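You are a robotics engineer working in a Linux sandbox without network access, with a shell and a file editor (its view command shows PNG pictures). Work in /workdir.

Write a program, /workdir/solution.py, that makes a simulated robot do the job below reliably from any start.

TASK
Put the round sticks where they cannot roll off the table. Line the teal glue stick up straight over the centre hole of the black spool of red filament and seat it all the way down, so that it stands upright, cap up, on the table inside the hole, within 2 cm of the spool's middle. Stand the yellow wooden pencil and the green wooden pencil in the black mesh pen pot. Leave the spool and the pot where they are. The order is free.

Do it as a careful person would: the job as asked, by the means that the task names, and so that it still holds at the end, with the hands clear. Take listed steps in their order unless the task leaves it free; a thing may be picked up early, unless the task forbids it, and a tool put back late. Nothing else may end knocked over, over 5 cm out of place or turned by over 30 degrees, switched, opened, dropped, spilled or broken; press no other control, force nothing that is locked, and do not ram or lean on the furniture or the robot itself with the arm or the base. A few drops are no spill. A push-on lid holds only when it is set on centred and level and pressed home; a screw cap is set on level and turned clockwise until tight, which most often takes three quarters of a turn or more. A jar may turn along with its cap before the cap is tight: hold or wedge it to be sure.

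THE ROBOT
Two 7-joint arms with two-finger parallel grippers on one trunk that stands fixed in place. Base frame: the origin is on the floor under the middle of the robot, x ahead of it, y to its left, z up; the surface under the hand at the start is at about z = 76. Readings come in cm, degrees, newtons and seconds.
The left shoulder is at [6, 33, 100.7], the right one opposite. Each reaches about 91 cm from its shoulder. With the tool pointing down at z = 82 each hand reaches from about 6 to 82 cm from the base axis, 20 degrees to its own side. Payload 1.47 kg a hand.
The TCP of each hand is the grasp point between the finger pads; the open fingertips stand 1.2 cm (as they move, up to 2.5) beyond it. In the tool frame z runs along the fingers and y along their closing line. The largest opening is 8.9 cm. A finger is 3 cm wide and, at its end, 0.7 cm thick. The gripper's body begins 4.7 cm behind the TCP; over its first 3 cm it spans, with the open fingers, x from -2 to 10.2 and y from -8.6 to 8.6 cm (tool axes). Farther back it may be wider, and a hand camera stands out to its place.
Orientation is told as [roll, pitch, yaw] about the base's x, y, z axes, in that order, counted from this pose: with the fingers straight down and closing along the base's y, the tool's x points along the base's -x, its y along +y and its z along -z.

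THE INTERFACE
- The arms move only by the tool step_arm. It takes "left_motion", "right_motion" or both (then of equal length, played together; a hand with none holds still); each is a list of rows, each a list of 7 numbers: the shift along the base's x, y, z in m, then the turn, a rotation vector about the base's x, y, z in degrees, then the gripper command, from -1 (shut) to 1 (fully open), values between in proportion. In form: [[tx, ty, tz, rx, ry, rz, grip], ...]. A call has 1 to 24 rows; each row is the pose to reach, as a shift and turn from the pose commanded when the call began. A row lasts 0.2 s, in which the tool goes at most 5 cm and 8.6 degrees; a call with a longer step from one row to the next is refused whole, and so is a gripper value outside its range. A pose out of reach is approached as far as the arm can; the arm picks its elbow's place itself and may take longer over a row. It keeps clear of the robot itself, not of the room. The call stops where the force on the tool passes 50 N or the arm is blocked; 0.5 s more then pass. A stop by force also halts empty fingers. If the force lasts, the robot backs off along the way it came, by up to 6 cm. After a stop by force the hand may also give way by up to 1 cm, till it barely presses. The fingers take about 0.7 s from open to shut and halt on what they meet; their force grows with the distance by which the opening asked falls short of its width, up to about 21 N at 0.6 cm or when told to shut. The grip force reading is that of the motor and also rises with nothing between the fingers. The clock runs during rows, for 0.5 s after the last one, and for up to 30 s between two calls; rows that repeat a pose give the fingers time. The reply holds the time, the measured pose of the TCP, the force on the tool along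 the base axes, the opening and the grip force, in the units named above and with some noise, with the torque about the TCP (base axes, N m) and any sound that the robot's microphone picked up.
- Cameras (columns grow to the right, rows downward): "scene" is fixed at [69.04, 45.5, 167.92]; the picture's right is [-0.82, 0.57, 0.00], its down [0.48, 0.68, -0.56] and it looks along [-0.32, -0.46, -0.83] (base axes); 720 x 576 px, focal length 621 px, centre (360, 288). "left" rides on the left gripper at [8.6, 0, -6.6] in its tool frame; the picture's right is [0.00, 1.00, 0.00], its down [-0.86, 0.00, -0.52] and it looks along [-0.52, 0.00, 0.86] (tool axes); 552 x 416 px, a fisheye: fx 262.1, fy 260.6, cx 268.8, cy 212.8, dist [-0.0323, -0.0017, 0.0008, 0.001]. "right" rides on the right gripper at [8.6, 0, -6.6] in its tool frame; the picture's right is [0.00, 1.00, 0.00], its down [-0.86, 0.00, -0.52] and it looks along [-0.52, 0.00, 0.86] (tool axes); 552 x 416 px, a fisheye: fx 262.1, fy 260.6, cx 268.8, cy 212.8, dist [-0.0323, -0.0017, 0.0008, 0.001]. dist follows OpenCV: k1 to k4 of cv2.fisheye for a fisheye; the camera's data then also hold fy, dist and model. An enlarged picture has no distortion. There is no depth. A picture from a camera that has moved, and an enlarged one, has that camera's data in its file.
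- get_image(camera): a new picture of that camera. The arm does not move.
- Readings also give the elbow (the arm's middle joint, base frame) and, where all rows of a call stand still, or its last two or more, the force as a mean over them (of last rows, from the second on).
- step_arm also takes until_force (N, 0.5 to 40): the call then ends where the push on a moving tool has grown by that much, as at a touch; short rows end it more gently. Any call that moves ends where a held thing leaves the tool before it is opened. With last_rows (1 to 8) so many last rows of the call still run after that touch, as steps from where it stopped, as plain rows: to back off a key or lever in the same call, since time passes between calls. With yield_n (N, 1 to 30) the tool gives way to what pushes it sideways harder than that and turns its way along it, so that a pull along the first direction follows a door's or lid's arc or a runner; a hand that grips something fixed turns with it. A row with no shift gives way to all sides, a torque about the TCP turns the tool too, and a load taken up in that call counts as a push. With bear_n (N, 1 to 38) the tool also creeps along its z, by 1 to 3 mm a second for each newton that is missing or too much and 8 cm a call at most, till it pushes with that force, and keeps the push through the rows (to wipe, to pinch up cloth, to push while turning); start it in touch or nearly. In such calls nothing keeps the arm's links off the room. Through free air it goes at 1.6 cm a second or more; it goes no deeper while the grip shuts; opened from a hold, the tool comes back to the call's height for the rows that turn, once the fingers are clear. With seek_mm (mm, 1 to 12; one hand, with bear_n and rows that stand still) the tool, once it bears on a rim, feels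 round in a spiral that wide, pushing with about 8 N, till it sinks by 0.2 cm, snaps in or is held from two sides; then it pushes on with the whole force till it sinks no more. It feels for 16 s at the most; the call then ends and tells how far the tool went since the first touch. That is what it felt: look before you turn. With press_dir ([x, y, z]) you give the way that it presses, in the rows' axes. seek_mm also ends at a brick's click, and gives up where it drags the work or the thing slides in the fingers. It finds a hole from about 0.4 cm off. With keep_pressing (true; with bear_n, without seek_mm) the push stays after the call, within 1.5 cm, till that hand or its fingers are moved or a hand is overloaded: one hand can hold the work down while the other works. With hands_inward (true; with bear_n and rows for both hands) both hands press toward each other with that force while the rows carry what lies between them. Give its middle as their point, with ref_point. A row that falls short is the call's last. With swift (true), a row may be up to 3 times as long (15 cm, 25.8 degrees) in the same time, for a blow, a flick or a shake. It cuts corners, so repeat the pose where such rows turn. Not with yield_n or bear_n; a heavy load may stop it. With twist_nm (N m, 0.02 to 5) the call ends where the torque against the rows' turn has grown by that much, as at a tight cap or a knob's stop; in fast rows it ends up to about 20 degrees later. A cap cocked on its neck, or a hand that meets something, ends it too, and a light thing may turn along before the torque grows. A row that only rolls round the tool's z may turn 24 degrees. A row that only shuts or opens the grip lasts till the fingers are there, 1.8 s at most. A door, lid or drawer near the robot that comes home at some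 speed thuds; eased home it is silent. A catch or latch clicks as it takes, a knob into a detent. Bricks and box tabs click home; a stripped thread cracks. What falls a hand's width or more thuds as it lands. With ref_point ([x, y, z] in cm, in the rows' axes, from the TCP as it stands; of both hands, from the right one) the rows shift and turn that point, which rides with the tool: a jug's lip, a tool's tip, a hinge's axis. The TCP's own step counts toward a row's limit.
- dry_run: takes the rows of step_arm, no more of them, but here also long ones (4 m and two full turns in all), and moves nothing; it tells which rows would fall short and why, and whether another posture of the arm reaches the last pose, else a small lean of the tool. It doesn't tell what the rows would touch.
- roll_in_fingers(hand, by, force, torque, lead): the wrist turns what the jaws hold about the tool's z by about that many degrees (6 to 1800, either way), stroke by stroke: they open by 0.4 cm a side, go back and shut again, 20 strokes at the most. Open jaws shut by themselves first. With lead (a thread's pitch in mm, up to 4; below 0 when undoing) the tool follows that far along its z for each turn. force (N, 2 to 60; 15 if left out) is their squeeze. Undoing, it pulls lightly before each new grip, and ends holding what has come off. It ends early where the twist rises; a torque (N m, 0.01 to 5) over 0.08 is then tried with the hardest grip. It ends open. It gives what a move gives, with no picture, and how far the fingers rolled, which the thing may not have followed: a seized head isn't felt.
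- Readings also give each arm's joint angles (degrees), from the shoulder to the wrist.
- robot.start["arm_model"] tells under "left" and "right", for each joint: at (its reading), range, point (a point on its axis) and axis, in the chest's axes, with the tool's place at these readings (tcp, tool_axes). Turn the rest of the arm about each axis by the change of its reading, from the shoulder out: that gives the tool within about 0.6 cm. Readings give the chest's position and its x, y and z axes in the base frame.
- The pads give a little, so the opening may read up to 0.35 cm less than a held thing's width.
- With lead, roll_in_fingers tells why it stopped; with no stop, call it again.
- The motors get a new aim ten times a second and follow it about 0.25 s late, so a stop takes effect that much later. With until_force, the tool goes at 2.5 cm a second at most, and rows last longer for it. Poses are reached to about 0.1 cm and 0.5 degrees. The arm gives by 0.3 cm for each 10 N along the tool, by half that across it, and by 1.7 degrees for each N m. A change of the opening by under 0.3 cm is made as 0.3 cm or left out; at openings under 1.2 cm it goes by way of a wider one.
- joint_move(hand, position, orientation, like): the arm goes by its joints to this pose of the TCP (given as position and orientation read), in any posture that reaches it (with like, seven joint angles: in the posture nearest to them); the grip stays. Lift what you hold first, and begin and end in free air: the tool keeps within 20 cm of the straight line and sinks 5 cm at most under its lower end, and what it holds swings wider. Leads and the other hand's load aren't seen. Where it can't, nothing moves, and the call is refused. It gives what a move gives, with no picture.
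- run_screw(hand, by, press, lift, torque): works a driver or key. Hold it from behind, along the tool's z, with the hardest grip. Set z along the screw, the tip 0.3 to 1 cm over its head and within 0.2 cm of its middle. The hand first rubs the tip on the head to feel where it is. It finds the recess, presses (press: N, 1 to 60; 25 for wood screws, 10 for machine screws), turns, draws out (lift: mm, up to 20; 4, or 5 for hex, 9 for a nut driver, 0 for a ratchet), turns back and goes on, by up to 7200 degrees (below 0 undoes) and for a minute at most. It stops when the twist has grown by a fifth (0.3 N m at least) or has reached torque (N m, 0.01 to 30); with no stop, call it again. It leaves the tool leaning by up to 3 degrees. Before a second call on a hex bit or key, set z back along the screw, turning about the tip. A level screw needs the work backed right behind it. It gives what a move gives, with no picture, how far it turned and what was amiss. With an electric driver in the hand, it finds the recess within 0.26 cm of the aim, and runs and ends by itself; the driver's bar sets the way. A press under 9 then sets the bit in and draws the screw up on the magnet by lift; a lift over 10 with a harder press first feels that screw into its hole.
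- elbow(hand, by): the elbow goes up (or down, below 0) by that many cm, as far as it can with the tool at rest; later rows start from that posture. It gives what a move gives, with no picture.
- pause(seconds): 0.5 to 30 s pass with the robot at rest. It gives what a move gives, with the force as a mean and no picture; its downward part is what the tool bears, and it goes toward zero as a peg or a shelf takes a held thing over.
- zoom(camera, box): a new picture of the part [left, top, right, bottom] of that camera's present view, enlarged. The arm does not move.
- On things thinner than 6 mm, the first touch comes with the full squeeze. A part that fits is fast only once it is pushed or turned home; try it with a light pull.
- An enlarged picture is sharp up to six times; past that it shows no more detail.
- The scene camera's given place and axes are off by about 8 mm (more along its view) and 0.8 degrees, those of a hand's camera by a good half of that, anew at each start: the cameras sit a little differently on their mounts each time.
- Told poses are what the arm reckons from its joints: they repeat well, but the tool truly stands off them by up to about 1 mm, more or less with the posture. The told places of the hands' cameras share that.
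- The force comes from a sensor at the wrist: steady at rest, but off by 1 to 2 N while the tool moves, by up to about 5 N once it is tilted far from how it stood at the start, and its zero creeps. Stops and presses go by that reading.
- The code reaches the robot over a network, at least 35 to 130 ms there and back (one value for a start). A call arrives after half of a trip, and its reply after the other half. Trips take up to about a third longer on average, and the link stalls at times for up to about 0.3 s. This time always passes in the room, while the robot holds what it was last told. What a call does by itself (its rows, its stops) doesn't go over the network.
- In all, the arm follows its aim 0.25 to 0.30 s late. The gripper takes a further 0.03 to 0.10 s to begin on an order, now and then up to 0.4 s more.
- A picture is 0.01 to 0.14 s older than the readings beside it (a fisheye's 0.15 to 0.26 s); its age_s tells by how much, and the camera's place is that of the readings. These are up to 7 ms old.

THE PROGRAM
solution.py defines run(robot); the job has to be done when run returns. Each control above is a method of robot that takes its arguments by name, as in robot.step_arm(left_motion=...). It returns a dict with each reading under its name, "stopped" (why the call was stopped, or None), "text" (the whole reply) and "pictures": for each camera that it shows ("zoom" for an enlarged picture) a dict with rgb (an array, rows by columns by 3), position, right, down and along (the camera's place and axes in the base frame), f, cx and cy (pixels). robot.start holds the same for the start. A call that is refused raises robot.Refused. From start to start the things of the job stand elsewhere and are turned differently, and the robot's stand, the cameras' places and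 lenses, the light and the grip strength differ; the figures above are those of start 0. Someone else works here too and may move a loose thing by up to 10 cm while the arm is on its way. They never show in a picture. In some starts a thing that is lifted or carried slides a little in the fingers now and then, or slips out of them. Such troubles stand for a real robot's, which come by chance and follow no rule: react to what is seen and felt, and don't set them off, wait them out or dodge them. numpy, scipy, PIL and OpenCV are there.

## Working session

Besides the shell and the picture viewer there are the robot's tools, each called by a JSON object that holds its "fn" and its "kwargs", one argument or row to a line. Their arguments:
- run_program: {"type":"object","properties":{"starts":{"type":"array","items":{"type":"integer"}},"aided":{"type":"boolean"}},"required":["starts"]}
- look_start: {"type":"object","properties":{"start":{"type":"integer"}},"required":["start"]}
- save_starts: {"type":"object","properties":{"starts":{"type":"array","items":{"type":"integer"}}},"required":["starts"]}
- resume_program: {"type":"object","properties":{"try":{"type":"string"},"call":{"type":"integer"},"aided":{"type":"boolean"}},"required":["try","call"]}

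Start 0 reads:
time_s: 0.0
left_position: [36.58, 14.01, 117.05]
left_orientation: [0.0, 0.0, 0.0]
left_force: [0.0, 0.0, 0.0]
left_moment: [0.0, 0.0, 0.0]
left_finger_gap: 8.89
left_gripper_force: 0.1
left_joint angles: [62.5, -21.4, -22.5, 102.5, -8.1, 97.4, -139.7]
left_elbow: [4.9, 39.39, 129.7]
right_position: [35.46, -16.6, 117.63]
right_orientation: [0.0, 0.0, -0.1]
right_force: [0.0, 0.0, 0.0]
right_moment: [0.0, 0.0, 0.0]
right_finger_gap: 8.89
right_gripper_force: 0.0
right_joint angles: [70.1, -27.5, -27.6, 104.4, -12.5, 100.1, -136.9]
right_elbow: [5.11, -42.69, 128.79]
chest position: [0.0, -0.01, 100.69]
chest axes: [[1.0, -0.0002, 0.0], [0.0002, 1.0, 0.0], [0.0, 0.0, 1.0]]
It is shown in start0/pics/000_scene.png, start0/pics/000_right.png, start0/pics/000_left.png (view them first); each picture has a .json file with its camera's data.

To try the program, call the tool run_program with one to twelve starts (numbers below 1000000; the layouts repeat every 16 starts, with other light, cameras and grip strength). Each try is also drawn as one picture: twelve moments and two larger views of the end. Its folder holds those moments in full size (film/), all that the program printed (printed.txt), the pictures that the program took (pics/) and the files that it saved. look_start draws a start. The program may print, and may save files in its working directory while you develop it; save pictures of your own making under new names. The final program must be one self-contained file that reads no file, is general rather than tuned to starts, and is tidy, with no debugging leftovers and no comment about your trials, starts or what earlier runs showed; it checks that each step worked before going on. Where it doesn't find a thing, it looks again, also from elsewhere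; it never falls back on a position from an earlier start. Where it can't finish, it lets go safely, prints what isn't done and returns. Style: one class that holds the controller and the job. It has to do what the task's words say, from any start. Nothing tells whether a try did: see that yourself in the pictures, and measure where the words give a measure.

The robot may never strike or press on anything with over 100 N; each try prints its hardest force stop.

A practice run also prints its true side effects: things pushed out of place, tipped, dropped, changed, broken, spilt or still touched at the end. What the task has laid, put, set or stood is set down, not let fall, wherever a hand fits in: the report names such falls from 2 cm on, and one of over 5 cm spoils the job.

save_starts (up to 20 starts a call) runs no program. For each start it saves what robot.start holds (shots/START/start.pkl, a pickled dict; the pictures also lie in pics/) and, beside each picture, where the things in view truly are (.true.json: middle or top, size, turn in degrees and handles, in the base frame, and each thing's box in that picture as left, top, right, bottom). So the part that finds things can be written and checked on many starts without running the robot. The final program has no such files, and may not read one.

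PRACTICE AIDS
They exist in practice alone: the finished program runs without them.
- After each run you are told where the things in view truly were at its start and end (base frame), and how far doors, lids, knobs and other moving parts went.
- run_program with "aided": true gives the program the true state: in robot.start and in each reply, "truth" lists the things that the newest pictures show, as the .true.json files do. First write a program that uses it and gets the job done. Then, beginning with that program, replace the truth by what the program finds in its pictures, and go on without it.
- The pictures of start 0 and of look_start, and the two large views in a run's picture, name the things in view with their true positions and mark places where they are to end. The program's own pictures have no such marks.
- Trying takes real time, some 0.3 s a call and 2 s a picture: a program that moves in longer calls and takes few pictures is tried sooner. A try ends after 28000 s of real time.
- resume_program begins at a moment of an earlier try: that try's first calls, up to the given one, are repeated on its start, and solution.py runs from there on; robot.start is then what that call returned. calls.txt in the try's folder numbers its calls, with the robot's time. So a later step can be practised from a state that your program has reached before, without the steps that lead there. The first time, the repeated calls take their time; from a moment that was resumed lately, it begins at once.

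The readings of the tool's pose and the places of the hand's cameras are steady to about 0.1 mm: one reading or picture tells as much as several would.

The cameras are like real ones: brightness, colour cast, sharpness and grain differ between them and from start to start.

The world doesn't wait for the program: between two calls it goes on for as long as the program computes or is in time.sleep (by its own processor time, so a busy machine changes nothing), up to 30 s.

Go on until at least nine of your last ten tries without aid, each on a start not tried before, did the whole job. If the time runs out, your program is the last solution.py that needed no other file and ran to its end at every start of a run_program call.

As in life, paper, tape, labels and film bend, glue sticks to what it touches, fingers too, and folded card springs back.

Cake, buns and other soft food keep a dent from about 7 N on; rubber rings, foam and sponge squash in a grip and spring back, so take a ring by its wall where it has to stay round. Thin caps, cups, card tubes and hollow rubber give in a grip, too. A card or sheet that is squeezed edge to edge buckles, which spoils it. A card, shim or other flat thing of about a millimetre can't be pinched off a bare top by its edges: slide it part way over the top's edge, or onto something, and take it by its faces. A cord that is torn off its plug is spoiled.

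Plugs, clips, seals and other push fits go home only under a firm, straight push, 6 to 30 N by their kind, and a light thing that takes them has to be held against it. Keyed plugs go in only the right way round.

```bash
cd /workdir; ls -laR . | head -50; cat start0/pics/*.json; nproc; free -g; python3 -c "import cv2, scipy, numpy; print(cv2.__version__, scipy.__version__, numpy.__version__)"; python3 --version; pip list 2>/dev/null
```

```text
.:
total 16
drwxr-xr-x  4 agent agent 4096 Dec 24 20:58 .
drwxr-xr-x 22 root  root  4096 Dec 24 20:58 ..
drwxr-xr-x  2 agent agent 4096 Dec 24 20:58 pics
drwxr-xr-x  3 agent agent 4096 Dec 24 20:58 start0

./pics:
total 8
drwxr-xr-x 2 agent agent 4096 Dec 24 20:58 .
drwxr-xr-x 4 agent agent 4096 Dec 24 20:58 ..

./start0:
total 12
drwxr-xr-x 3 agent agent 4096 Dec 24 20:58 .
drwxr-xr-x 4 agent agent 4096 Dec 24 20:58 ..
drwxr-xr-x 2 agent agent 4096 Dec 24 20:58 pics

./start0/pics:
total 1276
drwxr-xr-x 2 agent agent   4096 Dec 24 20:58 .
drwxr-xr-x 3 agent agent   4096 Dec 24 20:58 ..
-rw-r--r-- 1 agent agent    269 Jan  1  1970 000_left.json
-rw-r--r-- 1 agent agent 343037 Jan  1  1970 000_left.png
-rw-r--r-- 1 agent agent    267 Jan  1  1970 000_right.json
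-rw-r--r-- 1 agent agent 351056 Jan  1  1970 000_right.png
-rw-r--r-- 1 agent agent    195 Jan  1  1970 000_scene.json
-rw-r--r-- 1 agent agent 587411 Jan  1  1970 000_scene.png
{"position": [27.88, 14.06, 123.65], "right": [0.0011, 1.0, 0.0008], "down": [0.8564, -0.0014, 0.5163], "along": [0.5163, 0.0002, -0.8564], "f": 262.1, "cx": 268.8, "cy": 212.8, "fy": 260.6, "dist": [-0.0323, -0.0017, 0.0008, 0.001], "model": "fisheye", "age_s": 0.184}{"position": [26.82, -16.6, 124.25], "right": [0.0016, 1.0, 0.0009], "down": [0.8565, -0.0019, 0.5162], "along": [0.5162, -0.0, -0.8565], "f": 262.1, "cx": 268.8, "cy": 212.8, "fy": 260.6, "dist": [-0.0323, -0.0017, 0.0008, 0.001], "model": "fisheye", "age_s": 0.227}{"position": [69.04, 45.5, 167.92], "right": [-0.8193, 0.5734, 0.0], "down": [0.4755, 0.6794, -0.5588], "along": [-0.3204, -0.4578, -0.8293], "f": 620.9, "cx": 360.0, "cy": 288.0, "age_s": 0.083}2
               total        used        free      shared  buff/cache   available
Mem:               3           0           3           0           0           3
Swap:              0           0           0
4.12.0 1.16.1 2.3.5
Python 3.13.15
```

View /workdir/start0/pics/000_scene.png

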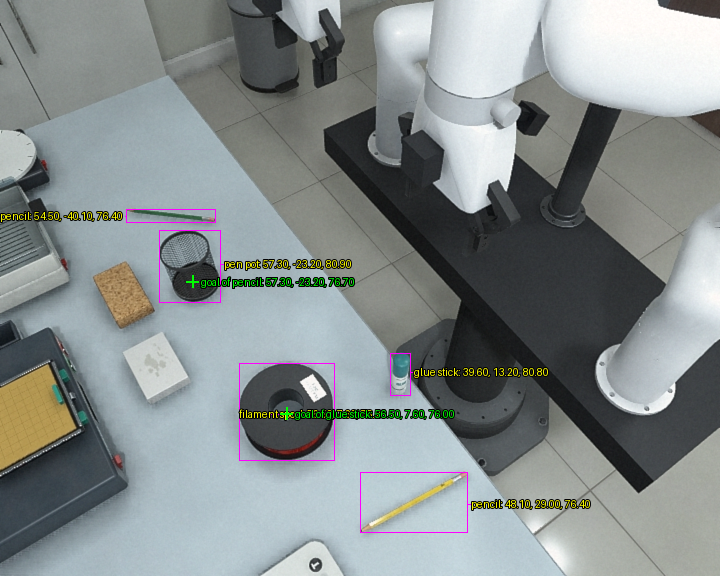

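View /workdir/start0/pics/000_left.png

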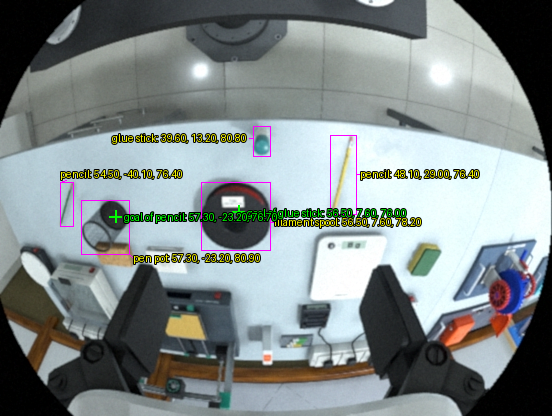

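View /workdir/start0/pics/000_right.png

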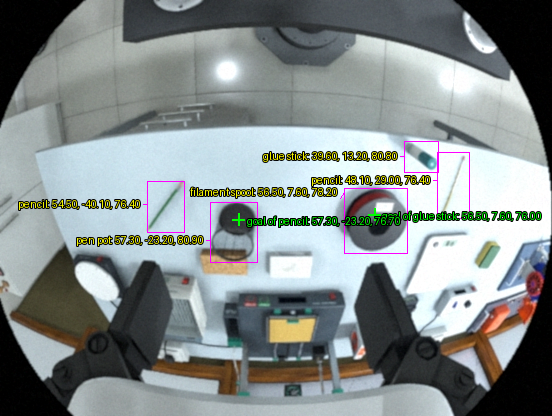

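{"fn": "save_starts", "kwargs": {
  "starts": [0,1,2,3,4,5,6,7,8,9,10,11,12,13,14,15]
}}

```text
shots/0: start.pkl, pics/000_scene.true.json, pics/000_right.true.json, pics/000_left.true.json
shots/1: start.pkl, pics/000_scene.true.json, pics/000_right.true.json, pics/000_left.true.json
shots/2: start.pkl, pics/000_scene.true.json, pics/000_right.true.json, pics/000_left.true.json
shots/3: start.pkl, pics/000_scene.true.json, pics/000_right.true.json, pics/000_left.true.json
shots/4: start.pkl, pics/000_scene.true.json, pics/000_right.true.json, pics/000_left.true.json
shots/5: start.pkl, pics/000_scene.true.json, pics/000_right.true.json, pics/000_left.true.json
shots/6: start.pkl, pics/000_scene.true.json, pics/000_right.true.json, pics/000_left.true.json
shots/7: start.pkl, pics/000_scene.true.json, pics/000_right.true.json, pics/000_left.true.json
shots/8: start.pkl, pics/000_scene.true.json, pics/000_right.true.json, pics/000_left.true.json
shots/9: start.pkl, pics/000_scene.true.json, pics/000_right.true.json, pics/000_left.true.json
shots/10: start.pkl, pics/000_scene.true.json, pics/000_right.true.json, pics/000_left.true.json
shots/11: start.pkl, pics/000_scene.true.json, pics/000_right.true.json, pics/000_left.true.json
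shots/12: start.pkl, pics/000_scene.true.json, pics/000_right.true.json, pics/000_left.true.json
shots/13: start.pkl, pics/000_scene.true.json, pics/000_right.true.json, pics/000_left.true.json
shots/14: start.pkl, pics/000_scene.true.json, pics/000_right.true.json, pics/000_left.true.json
shots/15: start.pkl, pics/000_scene.true.json, pics/000_right.true.json, pics/000_left.true.json
```

```bash
cd /workdir; ls -R shots/0; cat shots/0/pics/000_scene.true.json; echo; python3 -c "
import pickle
s=pickle.load(open('shots/0/start.pkl','rb'))
for k,v in s.items():
    if k=='pictures':
        for c,p in v.items(): print(c,{a:(b if a!='rgb' else b.shape) for a,b in p.items()})
    else: print(k,':',v)
"
```

```text
shots/0:
pics
start.pkl

shots/0/pics:
000_left.json
000_left.png
000_left.true.json
000_right.json
000_right.png
000_right.true.json
000_scene.json
000_scene.png
000_scene.true.json
{"time_s": 0.0, "things": [{"name": "glue stick", "centre": [39.6, 13.2, 80.8], "size": [2.5, 2.4, 9.7], "yaw": 163.0, "tilt": 0, "foot_top_z": [76.0, 85.7], "box": [390, 353, 410, 395]}, {"name": "table near end", "top": [55.0, -2.0, 76.0], "size": [124.0, 30.0], "yaw": -90.0}, {"name": "pencil", "centre": [48.1, 29.0, 76.4], "size": [17.2, 0.8, 0.8], "yaw": -6.0, "tilt": 0, "foot_top_z": [76.0, 76.8], "box": [360, 472, 467, 532]}, {"name": "pen pot", "centre": [57.3, -23.2, 80.9], "size": [8.0, 8.0, 9.8], "yaw": -143.0, "tilt": 0, "foot_top_z": [76.0, 85.8], "box": [159, 230, 220, 302]}, {"name": "pencil", "centre": [54.5, -40.1, 76.4], "size": [17.2, 0.8, 0.8], "yaw": -42.0, "tilt": 0, "foot_top_z": [76.0, 76.8], "box": [126, 209, 215, 222]}, {"name": "filament spool", "centre": [56.5, 7.6, 78.2], "size": [14.0, 14.0, 4.4], "yaw": -90.0, "tilt": 0, "foot_top_z": [76.0, 80.4], "box":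 [239, 363, 334, 460]}]}
stopped : None
text : time_s: 0.0
left_position: [36.58, 14.01, 117.05]
left_orientation: [0.0, 0.0, 0.0]
left_force: [0.0, 0.0, 0.0]
left_moment: [0.0, 0.0, 0.0]
left_finger_gap: 8.89
left_gripper_force: 0.1
left_joint angles: [62.5, -21.4, -22.5, 102.5, -8.1, 97.4, -139.7]
left_elbow: [4.9, 39.39, 129.7]
right_position: [35.46, -16.6, 117.63]
right_orientation: [0.0, 0.0, -0.1]
right_force: [0.0, 0.0, 0.0]
right_moment: [0.0, 0.0, 0.0]
right_finger_gap: 8.89
right_gripper_force: 0.0
right_joint angles: [70.1, -27.5, -27.6, 104.4, -12.5, 100.1, -136.9]
right_elbow: [5.11, -42.69, 128.79]
chest position: [0.0, -0.01, 100.69]
chest axes: [[1.0, -0.0002, 0.0], [0.0002, 1.0, 0.0], [0.0, 0.0, 1.0]]
time_s : 0.0
left_position : [36.58, 14.01, 117.05]
left_orientation : [0.0, 0.0, 0.0]
left_force : [0.0, 0.0, 0.0]
left_moment : [0.0, 0.0, 0.0]
left_finger_gap : 8.89
left_gripper_force : 0.1
left_joint angles : [62.5, -21.4, -22.5, 102.5, -8.1, 97.4, -139.7]
left_elbow : [4.9, 39.39, 129.7]
right_position : [35.46, -16.6, 117.63]
right_orientation : [0.0, 0.0, -0.1]
right_force : [0.0, 0.0, 0.0]
right_moment : [0.0, 0.0, 0.0]
right_finger_gap : 8.89
right_gripper_force : 0.0
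right_joint angles : [70.1, -27.5, -27.6, 104.4, -12.5, 100.1, -136.9]
right_elbow : [5.11, -42.69, 128.79]
chest position : [0.0, -0.01, 100.69]
chest axes : [[1.0, -0.0002, 0.0], [0.0002, 1.0, 0.0], [0.0, 0.0, 1.0]]
scene {'position': array([ 69.04,  45.5 , 167.92]), 'right': array([-0.8193,  0.5734,  0.    ]), 'down': array([ 0.4755,  0.6794, -0.5588]), 'along': array([-0.3204, -0.4578, -0.8293]), 'f': 620.9, 'cx': 360.0, 'cy': 288.0, 'age_s': 0.083, 'rgb': (576, 720, 3)}
right {'position': array([ 26.82, -16.6 , 124.25]), 'right': array([1.6e-03, 1.0e+00, 9.0e-04]), 'down': array([ 0.8565, -0.0019,  0.5162]), 'along': array([ 0.5162, -0.    , -0.8565]), 'f': 262.1, 'cx': 268.8, 'cy': 212.8, 'fy': 260.6, 'dist': array([-0.0323, -0.0017,  0.0008,  0.001 ]), 'model': 'fisheye', 'age_s': 0.227, 'rgb': (416, 552, 3)}
left {'position': array([ 27.88,  14.06, 123.65]), 'right': array([1.1e-03, 1.0e+00, 8.0e-04]), 'down': array([ 0.8564, -0.0014,  0.5163]), 'along': array([ 5.163e-01,  2.000e-04, -8.564e-01]), 'f': 262.1, 'cx': 268.8, 'cy': 212.8, 'fy': 260.6, 'dist': array([-0.0323, -0.0017,  0.0008,  0.001 ]), 'model': 'fisheye', 'age_s': 0.184, 'rgb': (416, 552, 3)}
arm_model : {'left': {'at': [62.48, -21.44, -22.54, 102.51, -8.11, 97.38, -139.69], 'range': [[-175.0, 175.0], [-116.0, 118.0], [-175.0, 175.0], [-3.0, 181.0], [-175.0, 175.0], [-95.0, 178.0], [-175.0, 175.0]], 'point': [[6.0, 33.0, 0.0], [6.0, 33.0, 0.0], [1.05, 42.5, 27.27], [4.92, 39.43, 29.04], [30.78, 18.92, 41.04], [30.78, 18.92, 41.04], [36.57, 14.01, 31.34]], 'axis': [[0.0, 0.0, -1.0], [0.8868, 0.4621, 0.0], [0.1689, -0.3242, -0.9308], [0.6542, 0.7432, -0.1401], [-0.7563, 0.6416, -0.1281], [0.647, 0.7625, -0.0002], [0.0004, 0.0, 1.0]], 'slides': [False, False, False, False, False, False, False], 'tcp':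 [36.57, 14.01, 16.36], 'tool_axes': [[-1.0, 0.0001, 0.0004], [0.0001, 1.0, 0.0], [-0.0004, 0.0, -1.0]]}, 'right': {'at': [70.09, -27.51, -27.57, 104.42, -12.51, 100.13, -136.94], 'range': [[-175.0, 175.0], [-116.0, 118.0], [-175.0, 175.0], [-3.0, 181.0], [-175.0, 175.0], [-95.0, 178.0], [-175.0, 175.0]], 'point': [[6.0, -33.0, 0.0], [6.0, -33.0, 0.0], [1.39, -45.73, 25.99], [5.08, -42.67, 28.14], [29.91, -21.81, 41.6], [29.91, -21.81, 41.6], [35.47, -16.63, 31.9]], 'axis': [[0.0, 0.0, 1.0], [-0.9403, 0.3405, 0.0], [-0.1573, -0.4344, 0.8869], [-0.6937, 0.6878, 0.2138], [0.7199, 0.6715, 0.1757], [-0.6822, 0.7312, 0.0005], [-0.0005, 0.0003, -1.0]], 'slides': [False, False, False, False, False, False, False], 'tcp': [35.46, -16.62, 16.92], 'tool_axes': [[-1.0, 0.0008, 0.0005], [0.0008, 1.0, 0.0003], [-0.0005, 0.0003, -1.0]]}}
```

```bash
cd /workdir; python3 -c "
import pickle, json
for i in range(16):
    s=pickle.load(open(f'shots/{i}/start.pkl','rb'))
    print('---',i, s['left_position'], s['left_orientation'], s['right_position'], s['right_orientation'], s['chest position'], s['pictures']['scene']['position'], s['pictures']['scene']['f'], s['pictures']['left']['f'])
    seen={}
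    for c in ['scene','left','right']:
        t=json.load(open(f'shots/{i}/pics/000_{c}.true.json'))
        for th in t['things']:
            k=(th['name'],tuple(th.get('centre',th.get('top'))))
            seen.setdefault(k,[th,[]])[1].append(c)
    for k in sorted(seen):
        th,cs=seen[k]
        print('  ',th['name'],k[1],th['size'],th.get('yaw'),th.get('tilt'),th.get('foot_top_z'),cs)
"
python3 -c "
from PIL import Image
for c,(w,h) in (('scene',(720,576)),('left',(552,416)),('right',(552,416))):
  for b in range(4):
    M=Image.new('RGB',(w*2,h*2))
    for j in range(4):
        M.paste(Image.open(f'/workdir/shots/{b*4+j}/pics/000_{c}.png'),((j%2)*w,(j//2)*h))
    M.save(f'/tmp/m_{c}_{b}.png')
"
```

```text
--- 0 [36.58, 14.01, 117.05] [0.0, 0.0, 0.0] [35.46, -16.6, 117.63] [0.0, 0.0, -0.1] [0.0, -0.01, 100.69] [ 69.04  45.5  167.92] 620.9 262.1
   filament spool (56.5, 7.6, 78.2) [14.0, 14.0, 4.4] -90.0 0 [76.0, 80.4] ['scene', 'left', 'right']
   glue stick (39.6, 13.2, 80.8) [2.5, 2.4, 9.7] 163.0 0 [76.0, 85.7] ['scene', 'left', 'right']
   pen pot (57.3, -23.2, 80.9) [8.0, 8.0, 9.8] -143.0 0 [76.0, 85.8] ['scene', 'left', 'right']
   pencil (48.1, 29.0, 76.4) [17.2, 0.8, 0.8] -6.0 0 [76.0, 76.8] ['scene', 'left', 'right']
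   pencil (54.5, -40.1, 76.4) [17.2, 0.8, 0.8] -42.0 0 [76.0, 76.8] ['scene', 'left', 'right']
   table near end (55.0, -2.0, 76.0) [124.0, 30.0] -90.0 None None ['scene', 'left', 'right']
--- 1 [40.05, 23.28, 107.75] [0.0, 0.0, -0.1] [38.2, -8.69, 115.52] [0.0, -0.1, -0.1] [-0.01, -0.01, 100.71] [ 89.3  -48.57 165.82] 588.9 262.1
   filament spool (62.1, 15.3, 78.2) [14.0, 14.0, 4.4] -90.0 0 [76.0, 80.4] ['scene', 'left', 'right']
   glue stick (36.0, 42.4, 80.8) [2.5, 2.4, 9.7] -55.0 0 [76.0, 85.7] ['scene', 'left', 'right']
   parts scale (68.0, 39.0, 76.9) [17.0, 22.0, 1.8] -90.0 0 [76.0, 77.8] ['scene', 'left', 'right']Traceback (most recent call last):
  File "<string>", line 14, in <module>
    print('  ',th['name'],k[1],th['size'],th.get('yaw'),th.get('tilt'),th.get('foot_top_z'),cs)
                               ~~^^^^^^^^
KeyError: 'size'
```

View /tmp/m_scene_0.png

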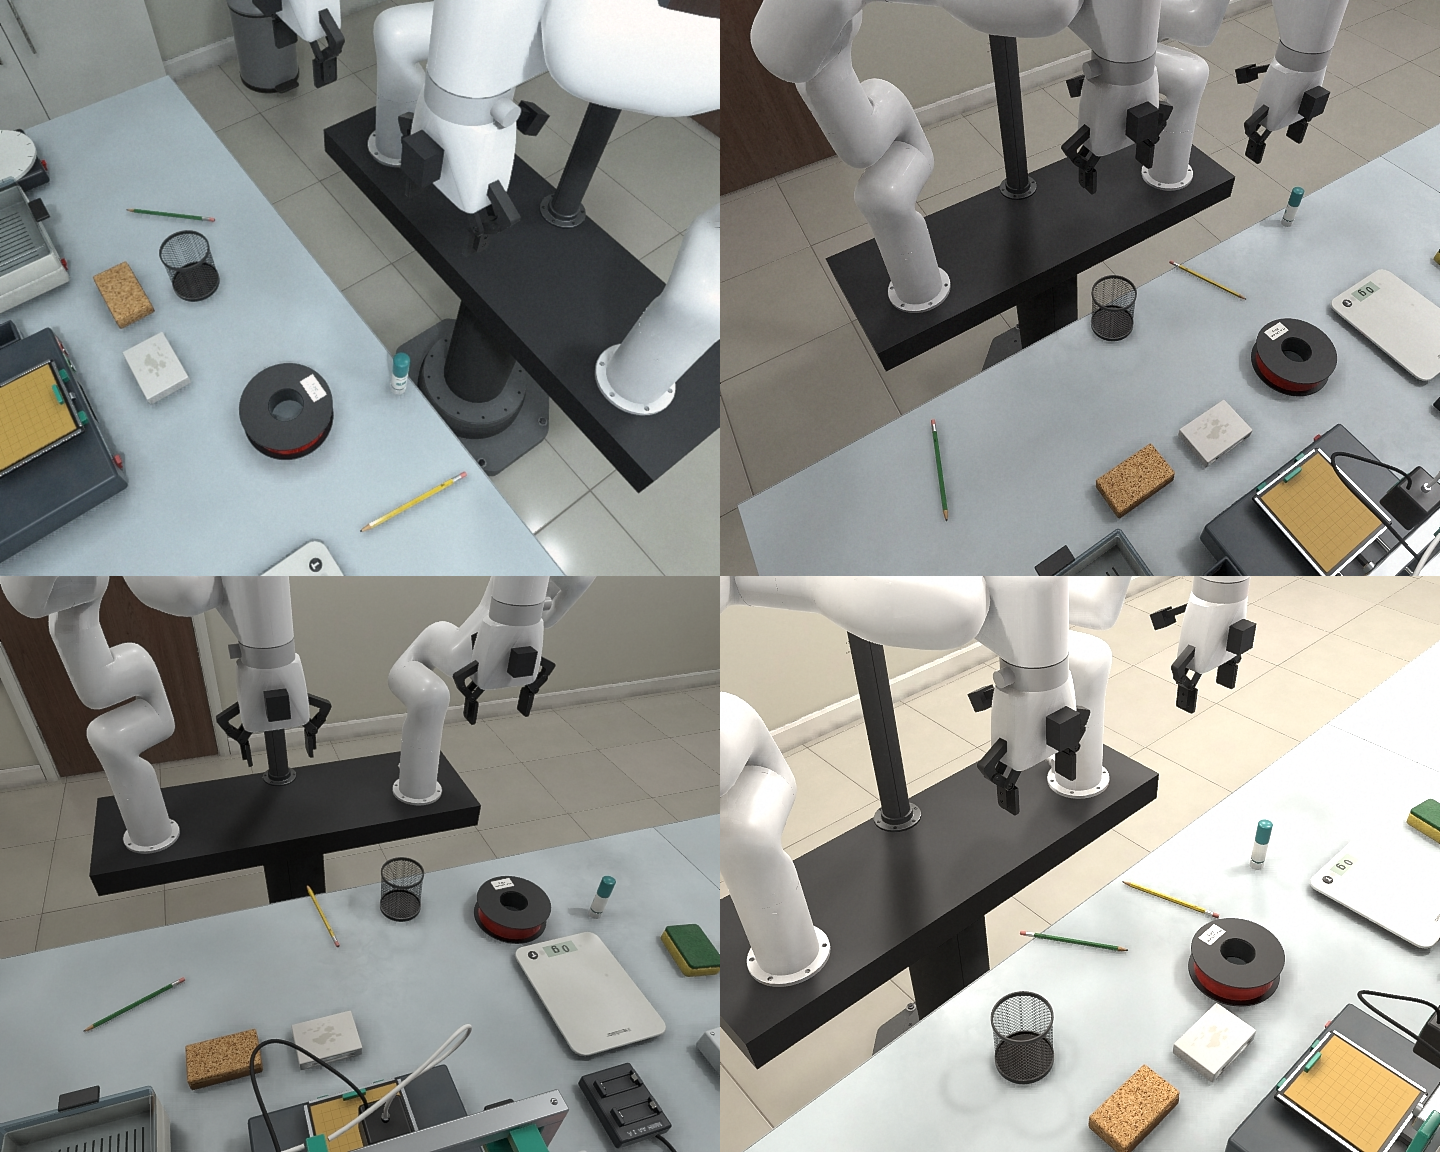

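View /tmp/m_scene_1.png

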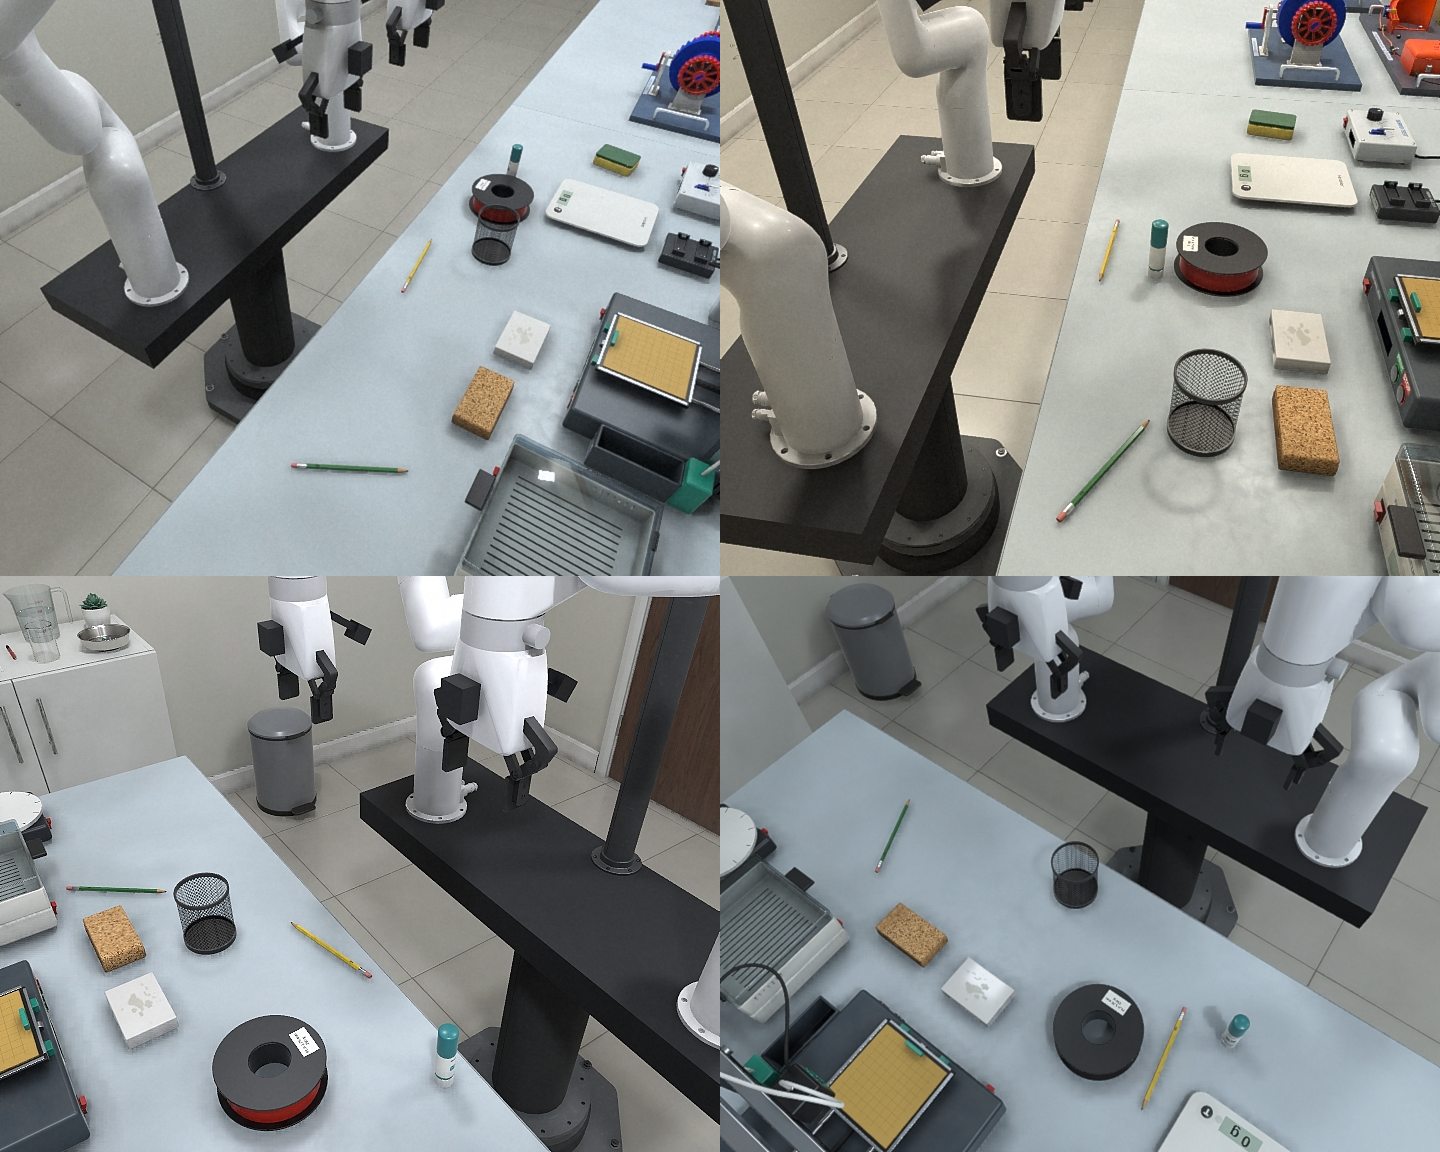

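```bash
cd /workdir; python3 -c "
import pickle, json
for i in range(16):
    s=pickle.load(open(f'shots/{i}/start.pkl','rb'))
    print('---',i, s['left_position'], s['right_position'], s['pictures']['scene']['position'], s['pictures']['scene']['f'])
    seen={}
    for c in ['scene','left','right']:
        t=json.load(open(f'shots/{i}/pics/000_{c}.true.json'))
        for th in t['things']:
            k=(th['name'],tuple(th.get('centre',th.get('top',[0]))))
            seen.setdefault(k,[th,[]])[1].append(c[0])
    for k in sorted(seen):
        th,cs=seen[k]
        if 'size' not in th: 
            if i<3: print('   ',th)
            continue
        print('  ',th['name'],k[1],th['size'] if i<2 or th['name'] not in ('pencil','pen pot','glue stick','filament spool') else '',th.get('yaw'),''.join(cs))
"
```

```text
--- 0 [36.58, 14.01, 117.05] [35.46, -16.6, 117.63] [ 69.04  45.5  167.92] 620.9
   filament spool (56.5, 7.6, 78.2) [14.0, 14.0, 4.4] -90.0 slr
   glue stick (39.6, 13.2, 80.8) [2.5, 2.4, 9.7] 163.0 slr
   pen pot (57.3, -23.2, 80.9) [8.0, 8.0, 9.8] -143.0 slr
   pencil (48.1, 29.0, 76.4) [17.2, 0.8, 0.8] -6.0 slr
   pencil (54.5, -40.1, 76.4) [17.2, 0.8, 0.8] -42.0 slr
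   table near end (55.0, -2.0, 76.0) [124.0, 30.0] -90.0 slr
--- 1 [40.05, 23.28, 107.75] [38.2, -8.69, 115.52] [ 89.3  -48.57 165.82] 588.9
   filament spool (62.1, 15.3, 78.2) [14.0, 14.0, 4.4] -90.0 slr
   glue stick (36.0, 42.4, 80.8) [2.5, 2.4, 9.7] -55.0 slr
   parts scale (68.0, 39.0, 76.9) [17.0, 22.0, 1.8] -90.0 slr
    {'name': 'parts scale tare button', 'centre': [59.4, 33.5, 77.9], 'handles': [[59.4, 33.5, 78.1]], 'moves': 'slides', 'axis': [0.0, 0.0, -1.0], 'now': -0.0, 'shut_open': [0.0, 0.2], 'box': [622, 299, 632, 307]}
   pen pot (36.7, -6.4, 80.9) [8.0, 8.0, 9.8] 36.0 slr
   pencil (38.6, 16.1, 76.4) [17.2, 0.8, 0.8] 20.0 slr
   pencil (44.3, -46.4, 76.4) [17.2, 0.8, 0.8] -18.0 slr
   table near end (50.0, 3.0, 76.0) [124.0, 30.0] -90.0 slr
--- 2 [40.27, 31.78, 113.92] [38.86, -4.77, 111.46] [115.95 -12.79 158.66] 556.4
   filament spool (53.3, 34.9, 78.2)  -90.0 slr
   glue stick (57.5, 51.2, 80.8)  -62.0 slr
    {'name': 'parts scale tare button', 'centre': [64.4, 33.5, 77.9], 'handles': [[64.4, 33.5, 78.1]], 'moves': 'slides', 'axis': [0.0, 0.0, -1.0], 'now': -0.0, 'shut_open': [0.0, 0.2], 'box': [528, 375, 538, 384]}
   pen pot (45.0, 15.0, 80.9)  -45.0 slr
   pencil (43.1, -0.6, 76.4)  -173.0 slr
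   pencil (54.2, -35.4, 76.4)  -70.0 slr
   table near end (55.0, 3.0, 76.0) [124.0, 30.0] -90.0 slr
--- 3 [37.91, 26.56, 110.3] [38.32, -8.46, 111.61] [ 96.27 -62.92 169.21] 791.3
   filament spool (58.9, 12.4, 78.2)  -90.0 slr
   glue stick (47.7, 34.9, 80.8)  -105.0 slr
   pen pot (47.5, -21.0, 80.9)  6.0 slr
   pencil (37.2, -0.9, 76.4)  32.0 slr
   pencil (42.3, 17.4, 76.4)  -164.0 slr
   printed bearing block (65.0, -1.0, 77.1) [10.0, 7.0, 2.2] -90.0 slr
   sanding block (64.0, -17.0, 77.5) [11.0, 6.2, 3.0] -90.0 slr
   table near end (50.0, 8.0, 76.0) [124.0, 30.0] -90.0 slr
--- 4 [36.18, 14.95, 111.4] [37.27, -12.07, 110.36] [ 81.7  -79.15 154.17] 539.0
   filament spool (57.0, 25.4, 78.2)  -90.0 slr
   glue stick (55.5, 36.6, 80.8)  -62.0 slr
   pen pot (61.3, 9.1, 80.9)  -111.0 slr
   pencil (49.8, -2.5, 76.4)  97.0 slr
   pencil (61.0, -47.4, 76.4)  28.0 slr
   table near end (60.0, -2.0, 76.0) [124.0, 30.0] -90.0 slr
--- 5 [31.79, 4.17, 117.42] [32.0, -22.6, 115.71] [ 44.81 -82.75 140.  ] 677.9
   glue stick (44.7, 2.2, 80.8)  -171.0 slr
   pen pot (52.0, -27.9, 80.9)  101.0 slr
   pencil (36.8, 7.7, 76.4)  -93.0 slr
   pencil (41.4, -35.3, 76.4)  60.0 slr
   table near end (50.0, -2.0, 76.0) [124.0, 30.0] -90.0 slr
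--- 6 [37.28, 11.85, 112.96] [40.05, -23.29, 109.4] [ 83.56  58.41 150.35] 671.0
   filament spool (64.6, 8.6, 78.2)  -90.0 slr
   glue stick (46.4, 20.3, 80.8)  -149.0 slr
   pen pot (60.9, -20.4, 80.9)  -46.0 slr
   pencil (46.7, -7.4, 76.4)  -76.0 slr
   pencil (70.1, -39.9, 76.4)  143.0 slr
   table near end (60.0, -2.0, 76.0) [124.0, 30.0] -90.0 slr
--- 7 [33.09, 20.94, 114.03] [37.21, -12.29, 114.3] [ 87.8   33.97 170.59] 599.7
   glue stick (52.7, 36.1, 80.8)  100.0 slr
   pen pot (44.6, 0.2, 80.9)  131.0 slr
   pencil (55.6, -35.6, 76.4)  -156.0 slr
   pencil (60.7, 29.2, 76.4)  9.0 slr
   table near end (55.0, 8.0, 76.0) [124.0, 30.0] -90.0 slr
--- 8 [33.18, 20.83, 116.84] [37.5, -11.44, 113.78] [ 77.47  60.34 154.73] 736.1
   glue stick (45.5, 34.7, 80.8)  -138.0 slr
   pen pot (52.9, -6.4, 80.9)  40.0 slr
   pencil (45.8, 6.8, 76.4)  -163.0 slr
   pencil (55.4, -18.6, 76.4)  -151.0 slr
   table near end (55.0, 3.0, 76.0) [124.0, 30.0] -90.0 slr
--- 9 [35.39, 16.54, 114.92] [37.04, -12.71, 107.94] [ 70.47  55.73 159.43] 696.7
   filament spool (59.8, 5.1, 78.2)  -90.0 slr
   glue stick (39.6, 35.4, 80.8)  -14.0 slr
   pen pot (49.7, -9.0, 80.9)  151.0 slr
   pencil (41.1, 22.3, 76.4)  50.0 slr
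   pencil (45.8, -45.2, 76.4)  75.0 slr
   printed bearing block (65.0, -11.0, 77.1) [10.0, 7.0, 2.2] -90.0 slr
   sanding block (64.0, -27.0, 77.5) [11.0, 6.2, 3.0] -90.0 slr
   table near end (50.0, -2.0, 76.0) [124.0, 30.0] -90.0 slr
--- 10 [40.56, 22.22, 107.1] [37.83, -10.17, 114.73] [ 96.66  22.79 169.53] 668.1
   filament spool (54.2, 12.5, 78.2)  -90.0 slr
   glue stick (49.1, 35.4, 80.8)  -47.0 slr
   pen pot (68.3, 1.8, 80.9)  43.0 slr
   pencil (42.3, 8.3, 76.4)  71.0 slr
   pencil (55.0, -36.9, 76.4)  -132.0 slr
   table near end (55.0, -2.0, 76.0) [124.0, 30.0] -90.0 slr
--- 11 [36.53, 14.09, 115.33] [36.49, -14.15, 112.44] [ 90.48   0.45 166.86] 678.2
   filament spool (60.3, 16.9, 78.2)  -90.0 slr
   glue stick (58.1, 28.5, 80.8)  149.0 slr
   pen pot (58.3, -20.5, 80.9)  -157.0 slr
   pencil (41.8, -33.4, 76.4)  99.0 slr
   pencil (49.9, 4.2, 76.4)  163.0 slr
   table near end (55.0, 3.0, 76.0) [124.0, 30.0] -90.0 slr
--- 12 [35.99, 15.47, 109.56] [35.04, -17.54, 115.21] [105.61 -23.82 161.47] 563.8
   filament spool (46.2, 10.8, 78.2)  -90.0 slr
   glue stick (48.5, 48.1, 80.8)  -127.0 slr
   pen pot (48.6, -29.0, 80.9)  94.0 slr
   pencil (34.8, 11.8, 76.4)  -79.0 slr
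   pencil (48.1, -42.4, 76.4)  -175.0 slr
   table near end (50.0, 3.0, 76.0) [124.0, 30.0] -90.0 slr
--- 13 [36.4, 28.59, 110.4] [37.82, -10.13, 117.65] [ 68.65 -56.88 157.62] 558.5
   filament spool (62.8, 17.3, 78.2)  -90.0 slr
   glue stick (44.7, 42.1, 80.8)  -133.0 slr
   pen pot (35.9, -1.8, 80.9)  -99.0 slr
   pencil (45.7, 12.7, 76.4)  110.0 slr
   pencil (50.5, -26.6, 76.4)  -50.0 slr
   table near end (50.0, 8.0, 76.0) [124.0, 30.0] -90.0 slr
--- 14 [34.48, 18.44, 113.53] [35.62, -16.24, 110.8] [100.91 -21.86 165.84] 720.6
   glue stick (51.8, 26.3, 80.8)  94.0 slr
   pen pot (55.4, -8.7, 80.9)  71.0 slr
   pencil (52.2, 5.9, 76.4)  -133.0 slr
   pencil (57.0, -34.5, 76.4)  -114.0 slr
   table near end (60.0, 3.0, 76.0) [124.0, 30.0] -90.0 slr
--- 15 [42.73, 17.76, 107.55] [37.06, -12.84, 113.6] [ 32.93 -75.45 144.07] 612.3
   filament spool (61.3, 8.8, 78.2)  -90.0 slr
   glue stick (49.4, 26.1, 80.8)  -31.0 slr
   pen pot (42.4, -9.1, 80.9)  -128.0 slr
   pencil (43.2, -31.4, 76.4)  -56.0 slr
   pencil (43.3, 19.6, 76.4)  177.0 slr
   table near end (55.0, 3.0, 76.0) [124.0, 30.0] -90.0 slr
```

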